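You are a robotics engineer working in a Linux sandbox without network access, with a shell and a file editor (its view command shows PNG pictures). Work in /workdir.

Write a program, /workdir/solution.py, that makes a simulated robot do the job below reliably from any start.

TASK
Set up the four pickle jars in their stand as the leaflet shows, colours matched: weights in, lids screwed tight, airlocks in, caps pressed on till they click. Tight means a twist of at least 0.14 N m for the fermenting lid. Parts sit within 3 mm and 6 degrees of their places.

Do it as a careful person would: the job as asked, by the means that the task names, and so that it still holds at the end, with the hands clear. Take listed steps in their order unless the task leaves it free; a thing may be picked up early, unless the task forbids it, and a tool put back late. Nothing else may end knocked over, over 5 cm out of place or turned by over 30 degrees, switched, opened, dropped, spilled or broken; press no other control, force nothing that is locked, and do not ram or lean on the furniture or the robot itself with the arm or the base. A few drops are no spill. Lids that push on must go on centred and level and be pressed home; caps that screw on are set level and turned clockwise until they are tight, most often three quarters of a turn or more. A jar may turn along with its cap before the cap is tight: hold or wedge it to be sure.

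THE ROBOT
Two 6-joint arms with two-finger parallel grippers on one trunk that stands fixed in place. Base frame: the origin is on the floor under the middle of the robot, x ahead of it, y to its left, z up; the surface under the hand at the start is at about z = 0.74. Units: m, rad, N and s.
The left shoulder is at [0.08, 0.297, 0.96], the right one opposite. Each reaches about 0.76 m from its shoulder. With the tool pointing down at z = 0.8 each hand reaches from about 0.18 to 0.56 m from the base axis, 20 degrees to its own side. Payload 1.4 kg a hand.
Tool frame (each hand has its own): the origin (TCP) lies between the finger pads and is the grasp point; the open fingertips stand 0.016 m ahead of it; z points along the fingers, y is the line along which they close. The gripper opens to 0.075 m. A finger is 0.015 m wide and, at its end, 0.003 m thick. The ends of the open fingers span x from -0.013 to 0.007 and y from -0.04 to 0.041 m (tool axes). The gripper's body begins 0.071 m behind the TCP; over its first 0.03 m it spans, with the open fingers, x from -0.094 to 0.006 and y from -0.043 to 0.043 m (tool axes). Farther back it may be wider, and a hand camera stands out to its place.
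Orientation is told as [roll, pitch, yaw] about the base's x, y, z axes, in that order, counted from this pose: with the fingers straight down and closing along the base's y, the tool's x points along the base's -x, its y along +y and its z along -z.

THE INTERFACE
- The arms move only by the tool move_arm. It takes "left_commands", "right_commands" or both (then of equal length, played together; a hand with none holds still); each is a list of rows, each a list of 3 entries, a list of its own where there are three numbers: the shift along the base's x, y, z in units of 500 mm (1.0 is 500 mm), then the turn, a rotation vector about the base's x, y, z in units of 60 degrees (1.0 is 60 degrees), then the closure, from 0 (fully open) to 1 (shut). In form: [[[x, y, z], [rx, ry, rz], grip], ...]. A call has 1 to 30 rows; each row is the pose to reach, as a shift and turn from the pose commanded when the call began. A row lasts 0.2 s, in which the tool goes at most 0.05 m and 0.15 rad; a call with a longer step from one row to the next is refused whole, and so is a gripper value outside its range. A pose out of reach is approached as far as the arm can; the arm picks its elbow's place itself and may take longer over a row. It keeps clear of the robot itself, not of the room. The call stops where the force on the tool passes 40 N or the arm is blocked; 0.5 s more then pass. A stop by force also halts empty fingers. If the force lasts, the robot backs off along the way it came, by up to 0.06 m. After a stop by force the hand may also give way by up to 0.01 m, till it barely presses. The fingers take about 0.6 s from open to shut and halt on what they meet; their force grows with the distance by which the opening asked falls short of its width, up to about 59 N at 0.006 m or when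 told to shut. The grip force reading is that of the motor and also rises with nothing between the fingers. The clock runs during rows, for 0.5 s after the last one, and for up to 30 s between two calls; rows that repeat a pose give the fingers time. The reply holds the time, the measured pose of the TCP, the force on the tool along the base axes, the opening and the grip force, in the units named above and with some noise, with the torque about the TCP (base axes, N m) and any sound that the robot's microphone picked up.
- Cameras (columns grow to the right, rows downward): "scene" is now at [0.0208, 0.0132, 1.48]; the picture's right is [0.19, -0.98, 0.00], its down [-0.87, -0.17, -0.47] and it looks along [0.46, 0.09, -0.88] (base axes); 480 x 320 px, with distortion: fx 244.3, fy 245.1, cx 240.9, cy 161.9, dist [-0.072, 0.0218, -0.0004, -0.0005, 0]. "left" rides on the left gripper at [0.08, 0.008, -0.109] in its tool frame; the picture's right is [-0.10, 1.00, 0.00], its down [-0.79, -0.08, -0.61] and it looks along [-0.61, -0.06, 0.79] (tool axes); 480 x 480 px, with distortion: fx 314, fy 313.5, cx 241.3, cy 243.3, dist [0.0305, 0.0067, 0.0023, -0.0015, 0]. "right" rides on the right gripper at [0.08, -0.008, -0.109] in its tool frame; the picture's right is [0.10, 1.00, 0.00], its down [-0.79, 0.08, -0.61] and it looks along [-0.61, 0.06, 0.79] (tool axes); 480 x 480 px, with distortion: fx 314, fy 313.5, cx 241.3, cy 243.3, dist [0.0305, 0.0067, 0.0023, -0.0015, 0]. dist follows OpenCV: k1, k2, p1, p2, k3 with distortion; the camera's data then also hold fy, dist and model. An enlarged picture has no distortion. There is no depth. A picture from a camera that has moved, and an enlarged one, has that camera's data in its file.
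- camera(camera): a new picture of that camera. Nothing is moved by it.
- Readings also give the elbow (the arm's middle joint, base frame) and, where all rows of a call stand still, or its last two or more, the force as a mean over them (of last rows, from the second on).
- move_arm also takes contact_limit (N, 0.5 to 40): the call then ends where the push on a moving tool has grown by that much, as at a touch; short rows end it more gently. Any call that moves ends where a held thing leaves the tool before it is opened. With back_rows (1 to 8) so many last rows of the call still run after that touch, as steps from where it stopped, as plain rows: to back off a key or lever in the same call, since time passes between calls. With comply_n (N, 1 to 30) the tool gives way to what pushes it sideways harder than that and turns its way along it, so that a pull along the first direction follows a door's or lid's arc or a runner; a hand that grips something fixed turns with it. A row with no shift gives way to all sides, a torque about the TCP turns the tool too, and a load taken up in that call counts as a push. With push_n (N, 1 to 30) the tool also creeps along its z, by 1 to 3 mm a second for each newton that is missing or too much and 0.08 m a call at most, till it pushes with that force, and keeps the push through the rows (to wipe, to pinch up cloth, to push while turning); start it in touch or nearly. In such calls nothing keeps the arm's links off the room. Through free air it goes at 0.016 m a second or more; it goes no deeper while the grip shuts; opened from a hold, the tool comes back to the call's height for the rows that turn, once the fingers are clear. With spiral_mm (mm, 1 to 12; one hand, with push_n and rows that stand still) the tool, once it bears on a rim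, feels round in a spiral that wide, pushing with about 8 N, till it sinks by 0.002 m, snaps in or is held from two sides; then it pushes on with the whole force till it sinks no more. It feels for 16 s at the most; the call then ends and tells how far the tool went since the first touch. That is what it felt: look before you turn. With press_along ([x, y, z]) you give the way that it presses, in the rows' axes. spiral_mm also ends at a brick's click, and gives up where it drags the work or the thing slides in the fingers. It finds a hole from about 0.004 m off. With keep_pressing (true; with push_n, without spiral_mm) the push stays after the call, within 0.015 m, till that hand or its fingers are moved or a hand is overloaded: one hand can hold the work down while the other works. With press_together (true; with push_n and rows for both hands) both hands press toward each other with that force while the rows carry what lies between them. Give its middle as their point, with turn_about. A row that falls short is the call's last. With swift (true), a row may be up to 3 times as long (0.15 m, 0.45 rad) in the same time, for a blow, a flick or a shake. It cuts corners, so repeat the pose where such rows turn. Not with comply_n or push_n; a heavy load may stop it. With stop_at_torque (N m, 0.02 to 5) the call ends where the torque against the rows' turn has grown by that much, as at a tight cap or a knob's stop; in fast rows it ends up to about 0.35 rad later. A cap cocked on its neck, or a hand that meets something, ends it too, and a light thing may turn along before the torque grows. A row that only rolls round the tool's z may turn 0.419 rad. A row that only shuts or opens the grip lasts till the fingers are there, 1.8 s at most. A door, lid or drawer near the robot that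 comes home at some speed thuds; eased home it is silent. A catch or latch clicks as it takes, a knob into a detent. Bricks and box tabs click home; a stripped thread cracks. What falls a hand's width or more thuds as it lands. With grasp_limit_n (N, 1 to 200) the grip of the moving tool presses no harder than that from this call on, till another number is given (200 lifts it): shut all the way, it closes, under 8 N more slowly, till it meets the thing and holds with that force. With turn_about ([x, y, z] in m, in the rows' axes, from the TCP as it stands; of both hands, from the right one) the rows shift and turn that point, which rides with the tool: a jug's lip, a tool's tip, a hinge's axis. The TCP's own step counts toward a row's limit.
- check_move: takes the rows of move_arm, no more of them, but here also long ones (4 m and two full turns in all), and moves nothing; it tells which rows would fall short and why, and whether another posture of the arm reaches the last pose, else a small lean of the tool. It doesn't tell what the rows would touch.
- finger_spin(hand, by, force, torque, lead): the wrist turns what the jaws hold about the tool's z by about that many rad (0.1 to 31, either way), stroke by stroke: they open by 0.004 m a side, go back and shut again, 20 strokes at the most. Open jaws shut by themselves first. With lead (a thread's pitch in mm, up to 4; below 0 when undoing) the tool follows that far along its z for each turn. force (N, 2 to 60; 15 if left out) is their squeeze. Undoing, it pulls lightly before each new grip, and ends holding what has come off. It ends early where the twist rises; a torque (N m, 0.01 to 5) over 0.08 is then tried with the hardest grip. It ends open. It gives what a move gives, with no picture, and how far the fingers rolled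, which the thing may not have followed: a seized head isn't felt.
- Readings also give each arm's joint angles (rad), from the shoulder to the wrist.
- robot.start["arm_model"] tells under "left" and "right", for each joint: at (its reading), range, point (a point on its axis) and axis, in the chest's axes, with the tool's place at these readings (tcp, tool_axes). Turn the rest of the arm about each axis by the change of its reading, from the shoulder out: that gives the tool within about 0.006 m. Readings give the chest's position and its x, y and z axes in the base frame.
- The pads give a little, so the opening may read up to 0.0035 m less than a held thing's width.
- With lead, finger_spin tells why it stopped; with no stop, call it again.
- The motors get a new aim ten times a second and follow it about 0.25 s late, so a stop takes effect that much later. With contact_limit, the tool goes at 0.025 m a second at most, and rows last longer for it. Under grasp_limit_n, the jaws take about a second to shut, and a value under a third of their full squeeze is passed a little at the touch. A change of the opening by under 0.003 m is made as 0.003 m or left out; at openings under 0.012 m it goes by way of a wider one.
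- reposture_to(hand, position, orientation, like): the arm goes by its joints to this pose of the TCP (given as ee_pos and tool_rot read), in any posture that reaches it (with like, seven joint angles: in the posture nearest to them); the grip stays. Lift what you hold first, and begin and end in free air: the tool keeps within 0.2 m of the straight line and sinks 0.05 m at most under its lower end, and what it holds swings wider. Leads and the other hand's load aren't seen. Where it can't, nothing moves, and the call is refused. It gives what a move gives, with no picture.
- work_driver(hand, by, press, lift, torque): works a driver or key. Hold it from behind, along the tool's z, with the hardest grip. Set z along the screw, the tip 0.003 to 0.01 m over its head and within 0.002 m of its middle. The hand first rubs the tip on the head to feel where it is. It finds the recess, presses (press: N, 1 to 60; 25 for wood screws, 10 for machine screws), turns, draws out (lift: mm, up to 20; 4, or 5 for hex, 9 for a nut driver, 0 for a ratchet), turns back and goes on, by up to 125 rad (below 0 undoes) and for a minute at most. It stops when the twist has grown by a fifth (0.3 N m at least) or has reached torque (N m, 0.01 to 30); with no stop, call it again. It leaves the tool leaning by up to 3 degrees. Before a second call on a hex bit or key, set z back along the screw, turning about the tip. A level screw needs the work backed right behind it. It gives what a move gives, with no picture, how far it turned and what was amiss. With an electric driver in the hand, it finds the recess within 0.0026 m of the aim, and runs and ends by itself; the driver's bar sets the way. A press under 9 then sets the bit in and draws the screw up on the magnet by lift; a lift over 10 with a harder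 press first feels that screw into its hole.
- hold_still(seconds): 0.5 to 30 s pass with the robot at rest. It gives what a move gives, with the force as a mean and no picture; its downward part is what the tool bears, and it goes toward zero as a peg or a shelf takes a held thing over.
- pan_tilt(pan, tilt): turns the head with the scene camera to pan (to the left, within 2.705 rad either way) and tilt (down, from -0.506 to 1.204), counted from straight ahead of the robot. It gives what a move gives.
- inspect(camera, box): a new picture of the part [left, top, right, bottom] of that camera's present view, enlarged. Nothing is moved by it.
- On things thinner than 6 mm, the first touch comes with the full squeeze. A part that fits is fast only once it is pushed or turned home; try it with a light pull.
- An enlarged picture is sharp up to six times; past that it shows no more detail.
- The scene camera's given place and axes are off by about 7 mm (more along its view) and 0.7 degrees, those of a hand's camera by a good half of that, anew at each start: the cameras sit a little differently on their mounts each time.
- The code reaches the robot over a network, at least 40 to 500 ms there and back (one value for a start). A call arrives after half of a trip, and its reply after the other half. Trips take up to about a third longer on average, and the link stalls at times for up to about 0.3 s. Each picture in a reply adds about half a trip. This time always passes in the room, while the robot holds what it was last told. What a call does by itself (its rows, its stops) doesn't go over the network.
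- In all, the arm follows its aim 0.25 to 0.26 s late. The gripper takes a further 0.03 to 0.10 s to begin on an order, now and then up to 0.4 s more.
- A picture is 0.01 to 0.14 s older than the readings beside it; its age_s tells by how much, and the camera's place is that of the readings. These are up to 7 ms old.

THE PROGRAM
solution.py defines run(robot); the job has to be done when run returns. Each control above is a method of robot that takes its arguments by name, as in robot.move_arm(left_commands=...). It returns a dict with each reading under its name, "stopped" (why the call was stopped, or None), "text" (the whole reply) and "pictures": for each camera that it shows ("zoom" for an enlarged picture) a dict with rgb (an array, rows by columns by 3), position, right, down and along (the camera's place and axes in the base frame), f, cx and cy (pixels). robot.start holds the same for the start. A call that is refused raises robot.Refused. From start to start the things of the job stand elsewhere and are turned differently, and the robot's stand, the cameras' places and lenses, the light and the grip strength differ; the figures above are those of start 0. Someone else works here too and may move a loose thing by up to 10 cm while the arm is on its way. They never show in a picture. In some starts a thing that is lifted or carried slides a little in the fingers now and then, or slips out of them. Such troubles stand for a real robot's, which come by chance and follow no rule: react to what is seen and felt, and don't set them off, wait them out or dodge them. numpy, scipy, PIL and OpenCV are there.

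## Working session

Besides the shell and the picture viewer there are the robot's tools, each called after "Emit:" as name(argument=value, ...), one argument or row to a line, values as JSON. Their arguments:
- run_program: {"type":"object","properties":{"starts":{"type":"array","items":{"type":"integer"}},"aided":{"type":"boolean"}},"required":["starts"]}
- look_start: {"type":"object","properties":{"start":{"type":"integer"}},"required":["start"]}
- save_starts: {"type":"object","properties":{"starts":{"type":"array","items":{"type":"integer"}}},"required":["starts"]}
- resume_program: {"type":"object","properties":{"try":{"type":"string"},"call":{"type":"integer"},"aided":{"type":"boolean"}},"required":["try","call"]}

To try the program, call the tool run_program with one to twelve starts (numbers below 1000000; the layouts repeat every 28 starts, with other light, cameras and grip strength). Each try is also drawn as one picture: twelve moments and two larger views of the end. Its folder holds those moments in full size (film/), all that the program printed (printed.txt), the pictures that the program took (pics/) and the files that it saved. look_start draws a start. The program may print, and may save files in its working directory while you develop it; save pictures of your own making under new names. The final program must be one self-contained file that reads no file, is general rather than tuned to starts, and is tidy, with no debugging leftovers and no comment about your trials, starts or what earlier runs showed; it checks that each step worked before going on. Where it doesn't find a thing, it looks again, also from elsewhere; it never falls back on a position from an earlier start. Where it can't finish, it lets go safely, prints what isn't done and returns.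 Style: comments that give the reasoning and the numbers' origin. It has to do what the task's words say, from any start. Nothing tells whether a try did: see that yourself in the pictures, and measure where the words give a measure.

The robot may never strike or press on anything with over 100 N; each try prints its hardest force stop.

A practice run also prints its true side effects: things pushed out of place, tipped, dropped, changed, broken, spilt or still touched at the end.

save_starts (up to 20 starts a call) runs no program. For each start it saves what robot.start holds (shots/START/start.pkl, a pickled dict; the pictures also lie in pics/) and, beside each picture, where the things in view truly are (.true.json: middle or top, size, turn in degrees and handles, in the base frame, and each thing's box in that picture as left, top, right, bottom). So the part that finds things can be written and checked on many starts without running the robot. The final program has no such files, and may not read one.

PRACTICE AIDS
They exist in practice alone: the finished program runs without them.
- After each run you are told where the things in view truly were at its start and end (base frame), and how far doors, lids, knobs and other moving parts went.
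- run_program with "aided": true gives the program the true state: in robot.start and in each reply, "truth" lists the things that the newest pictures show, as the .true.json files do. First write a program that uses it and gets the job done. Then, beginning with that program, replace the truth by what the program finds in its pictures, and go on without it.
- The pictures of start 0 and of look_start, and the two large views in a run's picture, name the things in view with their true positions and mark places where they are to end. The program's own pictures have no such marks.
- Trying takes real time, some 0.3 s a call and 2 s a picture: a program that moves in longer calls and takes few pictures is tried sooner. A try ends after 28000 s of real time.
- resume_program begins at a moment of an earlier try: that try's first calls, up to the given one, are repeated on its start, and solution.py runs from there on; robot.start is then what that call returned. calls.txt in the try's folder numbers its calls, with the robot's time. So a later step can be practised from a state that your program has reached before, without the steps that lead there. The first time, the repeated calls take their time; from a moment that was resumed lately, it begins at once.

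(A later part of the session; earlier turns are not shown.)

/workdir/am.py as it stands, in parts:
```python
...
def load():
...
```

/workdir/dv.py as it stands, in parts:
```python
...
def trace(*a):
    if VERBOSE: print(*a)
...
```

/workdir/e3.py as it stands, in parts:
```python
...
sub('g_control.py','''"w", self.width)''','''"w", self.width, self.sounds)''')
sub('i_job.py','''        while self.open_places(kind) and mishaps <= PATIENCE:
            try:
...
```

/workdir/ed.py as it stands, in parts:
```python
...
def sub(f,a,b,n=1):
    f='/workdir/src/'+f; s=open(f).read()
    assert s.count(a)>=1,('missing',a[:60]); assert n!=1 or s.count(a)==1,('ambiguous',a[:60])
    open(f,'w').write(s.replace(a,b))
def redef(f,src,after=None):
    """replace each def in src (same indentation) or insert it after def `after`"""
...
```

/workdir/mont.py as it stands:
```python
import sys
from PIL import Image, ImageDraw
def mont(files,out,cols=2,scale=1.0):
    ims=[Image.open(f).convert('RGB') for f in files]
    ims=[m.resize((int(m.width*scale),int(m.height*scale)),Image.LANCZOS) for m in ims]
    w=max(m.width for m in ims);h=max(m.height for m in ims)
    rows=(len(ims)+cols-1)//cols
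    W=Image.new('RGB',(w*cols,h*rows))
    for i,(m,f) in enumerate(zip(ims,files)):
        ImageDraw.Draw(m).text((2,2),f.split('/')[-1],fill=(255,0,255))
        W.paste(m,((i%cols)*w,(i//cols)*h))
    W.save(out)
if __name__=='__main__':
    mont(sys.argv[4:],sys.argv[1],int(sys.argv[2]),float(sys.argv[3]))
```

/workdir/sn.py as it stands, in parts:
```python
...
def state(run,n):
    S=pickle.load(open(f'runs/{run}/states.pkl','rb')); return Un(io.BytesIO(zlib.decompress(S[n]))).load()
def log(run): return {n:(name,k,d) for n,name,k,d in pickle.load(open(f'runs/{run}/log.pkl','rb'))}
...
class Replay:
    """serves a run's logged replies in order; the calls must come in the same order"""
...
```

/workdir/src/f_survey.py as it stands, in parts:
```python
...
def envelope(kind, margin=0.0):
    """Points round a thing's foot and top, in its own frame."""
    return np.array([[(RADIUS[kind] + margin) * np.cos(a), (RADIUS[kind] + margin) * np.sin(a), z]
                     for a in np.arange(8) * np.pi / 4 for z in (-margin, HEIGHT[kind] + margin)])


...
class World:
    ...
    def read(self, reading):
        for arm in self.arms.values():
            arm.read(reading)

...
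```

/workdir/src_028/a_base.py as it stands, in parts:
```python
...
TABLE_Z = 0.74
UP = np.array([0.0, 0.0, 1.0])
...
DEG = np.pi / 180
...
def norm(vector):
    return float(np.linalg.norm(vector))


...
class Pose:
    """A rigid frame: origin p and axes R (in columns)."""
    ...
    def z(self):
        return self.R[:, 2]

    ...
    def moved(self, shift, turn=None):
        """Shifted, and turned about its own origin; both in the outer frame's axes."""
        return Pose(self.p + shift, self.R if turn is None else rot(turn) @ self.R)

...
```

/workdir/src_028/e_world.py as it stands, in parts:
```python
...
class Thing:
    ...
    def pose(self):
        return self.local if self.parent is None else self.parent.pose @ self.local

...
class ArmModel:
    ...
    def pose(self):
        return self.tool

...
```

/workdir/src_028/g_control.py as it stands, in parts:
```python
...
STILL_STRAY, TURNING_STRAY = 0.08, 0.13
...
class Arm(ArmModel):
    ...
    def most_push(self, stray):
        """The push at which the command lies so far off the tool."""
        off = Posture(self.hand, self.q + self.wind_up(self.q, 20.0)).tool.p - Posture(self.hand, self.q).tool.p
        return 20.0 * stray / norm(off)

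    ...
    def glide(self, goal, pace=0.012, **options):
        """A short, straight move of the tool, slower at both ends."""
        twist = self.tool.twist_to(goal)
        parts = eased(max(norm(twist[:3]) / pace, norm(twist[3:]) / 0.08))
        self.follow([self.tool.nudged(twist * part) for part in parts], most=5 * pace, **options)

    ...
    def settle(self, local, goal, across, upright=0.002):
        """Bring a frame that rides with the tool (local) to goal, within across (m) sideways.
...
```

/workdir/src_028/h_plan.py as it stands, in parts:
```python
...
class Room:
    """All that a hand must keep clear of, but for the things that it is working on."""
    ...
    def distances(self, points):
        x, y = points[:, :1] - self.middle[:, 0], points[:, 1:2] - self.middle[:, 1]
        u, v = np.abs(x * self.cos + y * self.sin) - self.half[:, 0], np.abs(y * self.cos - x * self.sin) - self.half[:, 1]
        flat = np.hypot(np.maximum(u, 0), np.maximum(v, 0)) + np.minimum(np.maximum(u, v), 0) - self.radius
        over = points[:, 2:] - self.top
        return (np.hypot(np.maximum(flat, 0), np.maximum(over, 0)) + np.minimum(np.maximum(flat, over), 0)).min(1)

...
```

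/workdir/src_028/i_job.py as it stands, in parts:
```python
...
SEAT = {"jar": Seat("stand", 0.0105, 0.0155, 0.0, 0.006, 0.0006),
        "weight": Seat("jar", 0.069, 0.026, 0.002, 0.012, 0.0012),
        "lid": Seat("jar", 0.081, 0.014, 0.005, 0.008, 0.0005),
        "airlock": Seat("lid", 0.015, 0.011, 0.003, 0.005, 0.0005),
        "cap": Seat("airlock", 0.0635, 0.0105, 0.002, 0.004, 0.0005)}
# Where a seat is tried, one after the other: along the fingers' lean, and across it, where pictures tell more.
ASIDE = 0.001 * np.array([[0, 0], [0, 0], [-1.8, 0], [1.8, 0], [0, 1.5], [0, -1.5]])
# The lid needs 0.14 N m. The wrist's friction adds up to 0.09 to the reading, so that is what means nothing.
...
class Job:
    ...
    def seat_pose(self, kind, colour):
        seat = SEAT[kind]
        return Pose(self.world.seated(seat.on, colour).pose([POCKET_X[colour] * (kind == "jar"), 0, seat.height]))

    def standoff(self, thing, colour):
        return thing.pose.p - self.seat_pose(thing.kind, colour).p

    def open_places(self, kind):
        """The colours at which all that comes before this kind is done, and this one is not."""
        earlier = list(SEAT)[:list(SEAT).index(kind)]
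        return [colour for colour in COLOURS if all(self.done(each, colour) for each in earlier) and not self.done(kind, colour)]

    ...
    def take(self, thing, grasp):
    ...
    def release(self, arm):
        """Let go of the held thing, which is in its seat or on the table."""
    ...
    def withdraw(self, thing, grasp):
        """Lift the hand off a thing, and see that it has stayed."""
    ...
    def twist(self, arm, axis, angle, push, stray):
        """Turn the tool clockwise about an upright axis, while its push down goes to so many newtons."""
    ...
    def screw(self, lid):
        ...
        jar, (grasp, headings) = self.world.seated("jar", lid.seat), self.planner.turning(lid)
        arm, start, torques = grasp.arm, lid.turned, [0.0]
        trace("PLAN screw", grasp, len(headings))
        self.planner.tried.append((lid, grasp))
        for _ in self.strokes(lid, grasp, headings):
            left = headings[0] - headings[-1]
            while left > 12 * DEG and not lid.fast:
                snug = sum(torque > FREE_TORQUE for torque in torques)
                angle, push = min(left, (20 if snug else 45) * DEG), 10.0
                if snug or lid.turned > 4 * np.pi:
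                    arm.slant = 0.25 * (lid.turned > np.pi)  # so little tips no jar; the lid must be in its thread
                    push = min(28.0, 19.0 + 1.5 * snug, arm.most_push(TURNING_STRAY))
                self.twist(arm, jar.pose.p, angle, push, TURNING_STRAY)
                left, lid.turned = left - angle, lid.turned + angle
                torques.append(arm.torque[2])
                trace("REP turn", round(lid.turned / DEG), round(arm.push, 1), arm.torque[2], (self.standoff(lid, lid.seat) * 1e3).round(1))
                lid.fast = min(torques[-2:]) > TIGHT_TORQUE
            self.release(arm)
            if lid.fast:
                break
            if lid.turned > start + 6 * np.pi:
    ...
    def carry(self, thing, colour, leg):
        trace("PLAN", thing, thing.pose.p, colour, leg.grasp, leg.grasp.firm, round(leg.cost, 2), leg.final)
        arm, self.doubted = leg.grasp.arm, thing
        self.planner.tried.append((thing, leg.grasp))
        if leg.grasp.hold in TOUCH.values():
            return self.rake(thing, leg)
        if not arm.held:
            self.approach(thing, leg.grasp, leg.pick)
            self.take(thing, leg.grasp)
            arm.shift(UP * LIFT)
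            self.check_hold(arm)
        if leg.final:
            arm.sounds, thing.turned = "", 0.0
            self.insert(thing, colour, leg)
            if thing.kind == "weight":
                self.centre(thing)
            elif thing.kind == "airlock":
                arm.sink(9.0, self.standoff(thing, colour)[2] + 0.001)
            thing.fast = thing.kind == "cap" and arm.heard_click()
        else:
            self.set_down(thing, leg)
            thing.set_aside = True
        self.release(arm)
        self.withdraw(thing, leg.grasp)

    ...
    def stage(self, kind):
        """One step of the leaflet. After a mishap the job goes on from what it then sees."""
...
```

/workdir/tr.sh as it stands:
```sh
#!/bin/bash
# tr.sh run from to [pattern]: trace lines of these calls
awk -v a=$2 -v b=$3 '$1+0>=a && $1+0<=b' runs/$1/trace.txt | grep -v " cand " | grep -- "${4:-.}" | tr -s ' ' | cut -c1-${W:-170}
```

```bash
cd /workdir && cat > /tmp/a.py <<'E'
from ed import *
sub('i_job.py','ASIDE = 0.001 * np.array([[0, 0], [0, 0], [-1.8, 0], [1.8, 0], [0, 1.5], [0, -1.5]])','ASIDE = 0.001 * np.array([[0, 0], [0, 0], [-1.8, 0], [1.8, 0], [-3.6, 0], [3.6, 0], [0, 1.5], [0, -1.5]])')
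redef('i_job.py','''
    def centre(self, weight, grasp):
        """The jar leaves a weight over 2 mm of play, so it is let go in the very middle, and anew if it then lies off."""
        arm, seat = grasp.arm, self.seat_pose("weight", weight.seat)
        for last in (False, False, True):
            arm.settle(weight.local, Pose(seat(UP * SEAT["weight"].loose), weight.pose.R), 0.0005, 0.0015)
            trace("REP centred", (self.standoff(weight, weight.seat) * 1e3).round(1))
            tool = arm.tool.moved(-UP * self.standoff(weight, weight.seat)[2])
            self.release(arm)
            self.withdraw(weight, grasp)
            if last or norm(self.standoff(weight, weight.seat)[:2]) < 0.002:
                break
            arm.glide(tool, 0.006)
            self.take(weight, grasp)
''')
sub('i_job.py','''            if thing.kind == "weight":
                self.centre(thing)
            elif thing.kind == "airlock":''','''            if thing.kind == "weight":
                return self.centre(thing, leg.grasp)
            if thing.kind == "airlock":''')
sub('i_job.py','''                angle, push = min(left, (20 if snug else 45) * DEG), 10.0
''','''                angle, push, stray = min(left, (20 if snug else 45) * DEG), 10.0, STILL_STRAY
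''')
sub('i_job.py','''                    push = min(28.0, 19.0 + 1.5 * snug, arm.most_push(TURNING_STRAY))
                self.twist(arm, jar.pose.p, angle, push, TURNING_STRAY)''','''                    push, stray = min(28.0, 19.0 + 1.5 * snug, arm.most_push(TURNING_STRAY)), TURNING_STRAY
                self.twist(arm, jar.pose.p, angle, push, stray)''')
E
python3 - < /tmp/a.py; cat > /tmp/a.py <<'E'
from sn import *
for run,n in (('021_start119',145),('021_start135',102),('026_start116',704),('026_start135',728),('028_start161',720)):
    L=log(run); d=L[n][2]; h='left' if 'left_commands' in L[n][1] else 'right'
    T=open(f'runs/{run}/trace.txt').read().split('\n'); i=next(i for i,l in enumerate(T) if l.startswith(f'{n} STOP'))
    print(run,[l for l in T[:i] if ' PLAN ' in l][-1],'| at',d[h+'_ee_pos'],'rows',len(L[n][1][h+'_commands']),'\n     next',[l for l in T[i:] if ' PLAN ' in l][0])
E
python3 - < /tmp/a.py
```

```text
021_start119 135 PLAN green jar [ 0.5518 -0.3705  0.7401] green right 30 True 0.8 True | at [0.5635, -0.3951, 0.8671] rows 5 
     next 155 PLAN red jar [0.6171 0.3989 0.74  ] red left 30 True 0.86 True
021_start135 93 PLAN green jar [0.623  0.0046 0.74  ] green left 50 True 2.04 True | at [0.6491, -0.0075, 0.869] rows 6 
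     next 111 PLAN green jar [0.6185 0.0071 0.74  ] green left 50 True 2.57 True
026_start116 685 PLAN airlock [0.7967 0.4138 0.74  ] purple left 75 False 17.66 False | at [0.3445, -0.1383, 0.8314] rows 10 
     next 741 PLAN airlock [ 0.3744 -0.2198  0.755 ] purple right -105 False 9.04 False
026_start135 715 PLAN airlock [0.5955 0.2414 0.755 ] purple left -60 False 9.51 False | at [0.3589, -0.0549, 0.8162] rows 11 
     next 739 PLAN airlock [ 0.4312 -0.1318  0.755 ] purple right 60 True 1.45 True
028_start161 704 PLAN airlock [ 0.3477 -0.0803  0.7551] yellow right 60 True 1.47 True | at [0.3038, -0.1387, 0.8136] rows 30 
     next 730 PLAN airlock [ 0.3198 -0.1205  0.755 ] yellow right 70 True 1.71 True
```

```bash
cd /workdir && W=190 ./tr.sh 028_start161 676 721 "PLAN\|TRUTH\|drive\|STOP\|REP" | cut -c1-150; echo; W=190 ./tr.sh 026_start135 715 729 "PLAN\|TRUTH\|drive\|STOP\|REP" | cut -c1-150; echo;  W=190 ./tr.sh 026_start116 693 705 "PLAN\|TRUTH\|drive\|STOP\|REP" | cut -c1-150
```

```text
676 drive left 6 short [-1. -4. -5. 0. 0. 0.] xyz [ 1.5 -0.5 3.9] F [0. 0.4 7.3] [-0.03 -0.04 -0.02] w 0.0291 
677 drive left 4 short [2. 2. 2. 4. 0. 0.] xyz [-1.8 -0.1 -2.3] F [ 1.5 -0.4 1. ] [0.05 0. 0.01] w 0.0291 
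679 drive left 6 short [ 0. -4. -2. -3. -1. -1.] xyz [ 0.8 -0.9 3. ] F [ 0.7 -0.1 -1.6] [-0.01 -0.03 -0.01] w 0.0499 
681 TRUTH airlock [ 23. -15.2 0.4] z 0.884 tilt 0/0.1
681 REP seated airlock [-0.4 0.3 -0.2] 0.5
681 PLAN airlock [0.6265 0.3168 0.7549] yellow left 120 False 9.21 False
682 drive left 24 short [ 2. 10. -25. 7. 0. 2.] xyz [ 3.2 -1.3 1.8] F [ 4.8 -0.2 0.1] [-0.03 0.01 -0.01] w 0.047 
684 TRUTH airlock [ 24.8 -14.7 -0.3] z 0.755 tilt 90/90.3
685 drive left 5 short [ -1. -5. 11. -15. 4. 8.] xyz [0.9 0.9 0.4] F [-1.7 -0.5 1.9] [-0.04 0.03 -0.06] w 0.047 
686 TRUTH airlock [ 24.8 -14.7 -0.3] z 0.755 tilt 90/90.3
687 drive left 1 short [ 0. -1. 9. -11. 3. -2.] xyz [-0. 0.5 -1.5] F [ 1.9 -0.3 -1.4] [-0.01 -0.02 -0.05] w 0.047 
688 REP ends airlock 364 0.67 279 0.67
689 drive left 5 short [ 0. 3. -8. 3. 1. 0.] xyz [1.1 0.1 0.6] F [0.3 0.2 1.2] [-0.02 0.02 0.01] w 0.047 
690 TRUTH airlock [ 24.7 -14.7 -0.3] z 0.755 tilt 90/90.4
692 drive left 4 short [ 1. 4. -13. 7. 1. 1.] xyz [ 1.7 -0.5 1.6] F [-2. -0.2 -1.3] [ 0.02 -0.03 0. ] w 0.0288 
693 TRUTH airlock [ 24.4 -14.6 0.4] z 0.782 tilt 90/90.9
695 drive left 43 short [ 1. 4. -8. -1. -1. -1.] xyz [ 1.1 -2.3 0.7] F [0. 0.7 1.1] [0.03 0.06 0.02] w 0.0288 
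697 TRUTH airlock [ 22.6 -14.4 -0. ] z 0.784 tilt 90/90.4
698 drive left 7 short [-2. 2. -5. -5. -0. -2.] xyz [ 2.3 -1.4 0.6] F [0.4 0.9 2.5] [ 0.1 0.01 -0.01] w 0.0288 
699 drive left 3 short [ 1. -1. 2. -3. -1. 2.] xyz [-0.5 -0.5 0.1] F [ 0.4 -0.9 1.9] [ 0.05 -0.01 -0.02] w 0.0288 
700 drive left 1 short [-1. 1. -1. 0. -1. -2.] xyz [ 0.3 -0. -0.3] F [ 0.5 -0.7 0.9] [ 0.03 -0.01 -0.05] w 0.0288 
702 drive left 6 short [ 2. -7. 1. -0. 1. 2.] xyz [-0.1 -1. 2.9] F [-0.5 -0.2 -1.2] [-0.03 0. -0.02] w 0.0496 
704 TRUTH airlock [ 21.9 -14.3 0.1] z 0.755 tilt 90/90.1
704 REP seated airlock None 90.1
704 PLAN airlock [ 0.3477 -0.0803 0.7551] yellow right 60 True 1.47 True
706 drive left 43 short [ 2. 7. -4. 2. 5. 10.] xyz [ 0.8 0.7 -0.6] F [-0.4 -0.1 -1.5] [ 0.03 -0.01 -0.05] w 0.0496 
707 drive right 27 short [-0. -4. 0. 3. -4. -3.] xyz [-0.4 0.4 1.6] F [ 0.4 -0.4 0.2] [-0.06 0. -0.01] w 0.0499 
709 TRUTH airlock [ 21.9 -14.4 0. ] z 0.755 tilt 90/90.1
710 drive right 5 short [ 1. 2. -4. 3. -7. 1.] xyz [0.3 1.3 1. ] F [ 0.5 -0.4 1. ] [ 0.01 0.05 -0.01] w 0.0499 
711 TRUTH airlock [ 21.9 -14.5 -0.1] z 0.755 tilt 90/90.1
712 drive right 1 short [ 1. -6. -3. 1. -7. -0.] xyz [1.5 1.3 2.8] F [-0.5 -0.3 0.5] [-0.04 0. -0.01] w 0.0499 
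713 REP ends airlock 286 0.94 277 0.66
714 drive right 5 short [ 0. 4. -2. -12. -5. 4.] xyz [2.3 1.1 0.1] F [-2.2 -1.5 3.1] [-0.09 -0.1 -0.08] w 0.0496 
715 TRUTH airlock [ 21.9 -14.6 -0.1] z 0.755 tilt 90/90.1
716 drive right 1 short [ 3. 1. -1. 1. 2. 6.] xyz [-0.2 0.7 -0.5] F [-0.3 0.2 -0.1] [-0.07 -0.01 0. ] w 0.0499 
718 drive right 4 short [ 1. 0. -3. -4. 1. -3.] xyz [1.5 0.5 0.4] F [-0.7 -0.5 -0.7] [ 0. -0.02 0. ] w 0.0288 
719 TRUTH airlock [ 22. -14.9 -0.4] z 0.784 tilt 90/90.3
720 STOP stopped in row 9 (right hand): the held thing left the tool; the commanded pose is now the measured one 0.0 [-1.1 0.5 0.3]

715 TRUTH airlock [-11.7 -0.3 0.3] z 0.884 tilt 0/0.1
715 REP seated airlock [-0.3 0.4 -0.5] 0.9
715 PLAN airlock [0.5955 0.2414 0.755 ] purple left -60 False 9.51 False
716 drive left 25 short [-4. 3. -8. -1. -3. -5.] xyz [2.4 1.3 0.8] F [ 1. -0.4 0.7] [0.02 0.09 0. ] w 0.0472 
718 TRUTH airlock [-13.2 -0. -0.1] z 0.755 tilt 90/90.0
719 drive left 5 short [-3. 3. -9. 9. -0. -1.] xyz [0.7 1.5 0.3] F [ 0.7 -0.5 1. ] [0.01 0.02 0.03] w 0.0472 
720 TRUTH airlock [-13.2 -0. -0. ] z 0.755 tilt 90/90.0
721 drive left 1 short [-2. -0. -5. 5. 1. -2.] xyz [0.8 1.1 1.3] F [-3.8 0.4 0.6] [ 0.03 -0.05 0.06] w 0.0472 
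722 drive left 5 short [-3. -5. 4. -5. -1. -1.] xyz [0.8 1.1 1.6] F [ 0.6 -1.1 0.8] [ 0. 0. -0.01] w 0.0472 
723 TRUTH airlock [-13.2 -0. -0. ] z 0.755 tilt 90/90.0
725 drive left 4 short [ 1. -3. 2. -6. 1. 2.] xyz [ 1. -0.5 1.3] F [-0.2 -0.1 -1.5] [-0.01 -0.05 -0.01] w 0.0289 
726 TRUTH airlock [-13.1 -0.7 0. ] z 0.783 tilt 90/89.7
728 STOP stopped in row 9 (left hand): the held thing left the tool; the commanded pose is now the measured one 0.0101 [-0.6 1.8 2.5]

693 drive left 1 short [ 0. 11. -10. 9. -4. -1.] xyz [-1. -1.1 -5.2] F [-0.1 -0.5 0.8] [-0.02 -0.05 -0.03] w 0.0498 
694 drive left 1 short [ 1. -5. 10. 10. 2. 0.] xyz [-1.8 -0.5 -3.1] F [ 0.9 -0.9 -1.3] [ 0. -0.04 0.03] w 0.0498 
695 drive left 1 short [ 0. -6. 12. 6. 0. 1.] xyz [-1.6 -0.5 -2.8] F [ 0.3 0.9 -0.3] [-0.02 -0.06 0.01] w 0.0498 
696 drive left 1 short [ 1. 4. -7. 16. 10. -0.] xyz [-1.5 0.7 -3. ] F [ 5.4 0.9 -1.5] [-0.03 0.06 0.04] w 0.0498 
697 drive left 1 short [ 0. -22. 37. -23. 1. 3.] xyz [ 0.5 -0.1 4. ] F [-1. -0.6 -0.1] [ 0. -0.04 -0.04] w 0.0498 
698 drive left 1 short [ 2. -3. 14. -5. 7. 1.] xyz [-1. -0.5 -3.1] F [ 3.1 0.7 -0.1] [0. 0. 0.03] w 0.0498 
700 drive left 4 short [ -0. -14. 8. -17. -2. -1.] xyz [ 2.7 0.3 10.4] F [-0.3 -0.2 -2. ] [ 0.03 -0.01 0.03] w 0.0283 
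701 TRUTH airlock [ 1.1 -10.7 -0.5] z 0.799 tilt 1/0.7
704 STOP stopped in row 10 (left hand): the held thing left the tool; the commanded pose is now the measured one 0.0067 [-1.6 1.8 0.7]
```

```bash
cd /workdir && cat > /tmp/a.py <<'E'
from sn import *
import contextlib,dv
def go(run,n):
    S=sorted(pickle.load(open(f'runs/{run}/states.pkl','rb'))); k=max(s for s in S if s<n); j=state(run,k); W=j.world
    R=j.robot=W.robot=Replay(run,k,n); f=Arm.follow; out=[]
    def follow(self,tools,**o):
        if self.held and len(tools)>12:
            t=self.held; room=Room(W)
            out[:]=[(T.p.round(3),round(np.arccos((T@t.local).z[2])/DEG),round(((T@t.local)(envelope(t.kind))[:,2].min()-TABLE_Z)*1e3),round(room.distances((T@t.local)(envelope(t.kind))).min()*1e3)) for T in tools]
            out.append(('local',t.local.p,t.local.z))
        return f(self,tools,**o)
    Arm.follow=follow
    try:
        with contextlib.redirect_stdout(io.StringIO()):
            for kd in SEAT:
                if j.open_places(kd): j.stage(kd)
    except (End,AssertionError) as e: pass
    Arm.follow=f
    print(run,len(out),'tilt',[o[1] for o in out[:-1]],'\n low',[o[2] for o in out[:-1]],'\n gap',[o[3] for o in out[:-1]],out[-1],out[0][0],out[-2][0])
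import os
for a in os.environ['A'].split(): go(a.split(':')[0],int(a.split(':')[1]))
E
A="028_start161:720" SRC=src_028 python3 - < /tmp/a.py;  A="026_start135:728 026_start116:704" SRC=src_026 python3 - < /tmp/a.py
```

```text
026_start135 41 tilt [90, 90, 90, 90, 90, 90, 90, 90, 90, 90, 90, 90, 90, 90, 90, 90, 90, 90, 90, 90, 90, 90, 90, 90, 90, 90, 90, 90, 90, 90, 90, 90, 90, 90, 90, 90, 90, 90, 90, 90] 
 low [37, 52, 75, 106, 140, 170, 193, 208, 218, 218, 218, 218, 218, 218, 218, 218, 218, 218, 218, 218, 218, 218, 218, 218, 218, 218, 218, 218, 218, 218, 218, 209, 194, 171, 141, 108, 77, 54, 40, 30] 
 gap [20, 33, 37, 37, 47, 53, 57, 63, 68, 63, 58, 52, 46, 40, 37, 37, 40, 44, 47, 37, 37, 44, 59, 65, 74, 84, 93, 102, 110, 116, 122, 119, 116, 113, 104, 98, 92, 79, 74, 72] ('local', array([-0.0351,  0.    ,  0.0281]), array([ 0.8666,  0.    , -0.4991])) [0.558 0.215 0.799] [ 0.345 -0.055  0.792]
026_start116 57 tilt [1, 1, 1, 1, 1, 1, 1, 1, 1, 1, 1, 1, 1, 1, 1, 1, 1, 1, 1, 1, 0, 0, 0, 0, 0, 0, 0, 0, 0, 0, 0, 0, 0, 0, 0, 0, 0, 0, 0, 0, 0, 0, 0, 0, 0, 0, 0, 0, 0, 0, 0, 0, 0, 0, 0, 0] 
 low [31, 46, 69, 100, 133, 164, 187, 202, 211, 211, 211, 211, 211, 211, 211, 211, 211, 211, 211, 211, 211, 211, 211, 211, 211, 211, 211, 212, 212, 212, 212, 212, 212, 212, 212, 212, 212, 212, 212, 212, 212, 212, 212, 212, 212, 212, 212, 203, 188, 166, 137, 105, 76, 53, 39, 30] 
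 gap [145, 144, 145, 153, 168, 186, 191, 194, 196, 197, 188, 177, 166, 154, 140, 124, 107, 87, 66, 45, 24, 15, 27, 41, 56, 72, 91, 93, 83, 63, 45, 36, 35, 40, 52, 66, 81, 94, 98, 103, 108, 114, 120, 125, 131, 135, 140, 134, 125, 113, 102, 98, 74, 60, 54, 53] ('local', array([0.0638, 0.0011, 0.0349]), array([-0.9628, -0.0073, -0.27  ])) [0.783 0.411 0.842] [ 0.326 -0.151  0.841]<stdin>:9: RuntimeWarning: invalid value encountered in arccos
Traceback (most recent call last):
  File "<stdin>", line 21, in <module>
  File "<stdin>", line 16, in go
  File "/workdir/src_028/i_job.py", line 530, in stage
    self.step(kind)
    ~~~~~~~~~^^^^^^
  File "/workdir/src_028/i_job.py", line 465, in step
    self.carry(*move)
    ~~~~~~~~~~^^^^^^^
  File "/workdir/src_028/i_job.py", line 480, in carry
    self.insert(thing, colour, leg)
    ~~~~~~~~~~~^^^^^^^^^^^^^^^^^^^^
  File "/workdir/src_028/i_job.py", line 332, in insert
    self.travel(arm, over(seat.depth + 0.03))
    ~~~~~~~~~~~^^^^^^^^^^^^^^^^^^^^^^^^^^^^^^
  File "/workdir/src_028/i_job.py", line 56, in travel
    arm.follow(path)
    ~~~~~~~~~~^^^^^^
  File "<stdin>", line 9, in follow
ValueError: cannot convert float NaN to integer
```

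```bash
cd /workdir && sed -i 's/np.arccos((T@t.local).z\[2\])/np.arccos(min(1,(T@t.local).z[2]))/' /tmp/a.py && A="028_start161:720" SRC=src_028 python3 - < /tmp/a.py; cp /tmp/a.py pathchk.py; ls runs/028_start161/pics | sed -n '1,3p'; ls runs/028_start161/pics | grep -E "^0?(719|72[0-9])" | head; python3 mont.py /tmp/m.png 3 0.7 runs/028_start161/p0715.jpg runs/028_start161/p0719.jpg runs/026_start135/p0726.jpg
```

```text
028_start161 42 tilt [90, 90, 90, 89, 88, 87, 86, 84, 82, 80, 78, 76, 73, 70, 67, 63, 59, 55, 51, 47, 43, 39, 35, 31, 27, 24, 20, 17, 15, 12, 10, 8, 6, 5, 3, 2, 1, 0, 0, 0, 0] 
 low [31, 36, 38, 39, 40, 41, 42, 43, 44, 45, 47, 48, 50, 53, 55, 58, 62, 66, 70, 74, 79, 84, 89, 95, 100, 106, 111, 116, 121, 125, 130, 133, 137, 140, 142, 144, 147, 149, 149, 149, 149] 
 gap [99, 118, 127, 126, 124, 123, 121, 119, 117, 115, 113, 110, 107, 105, 103, 101, 95, 88, 81, 75, 71, 67, 65, 65, 63, 60, 54, 46, 38, 32, 27, 24, 23, 23, 24, 26, 28, 30, 30, 30, 30] ('local', array([ 0.0513, -0.0003,  0.0361]), array([-0.8668,  0.0032, -0.4986])) [ 0.339 -0.148  0.792] [ 0.501 -0.076  0.951]
000_left.json
000_left.png
000_right.json
720_zoom.json
720_zoom.png
721_zoom.json
721_zoom.png
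729_zoom.json
729_zoom.png
```

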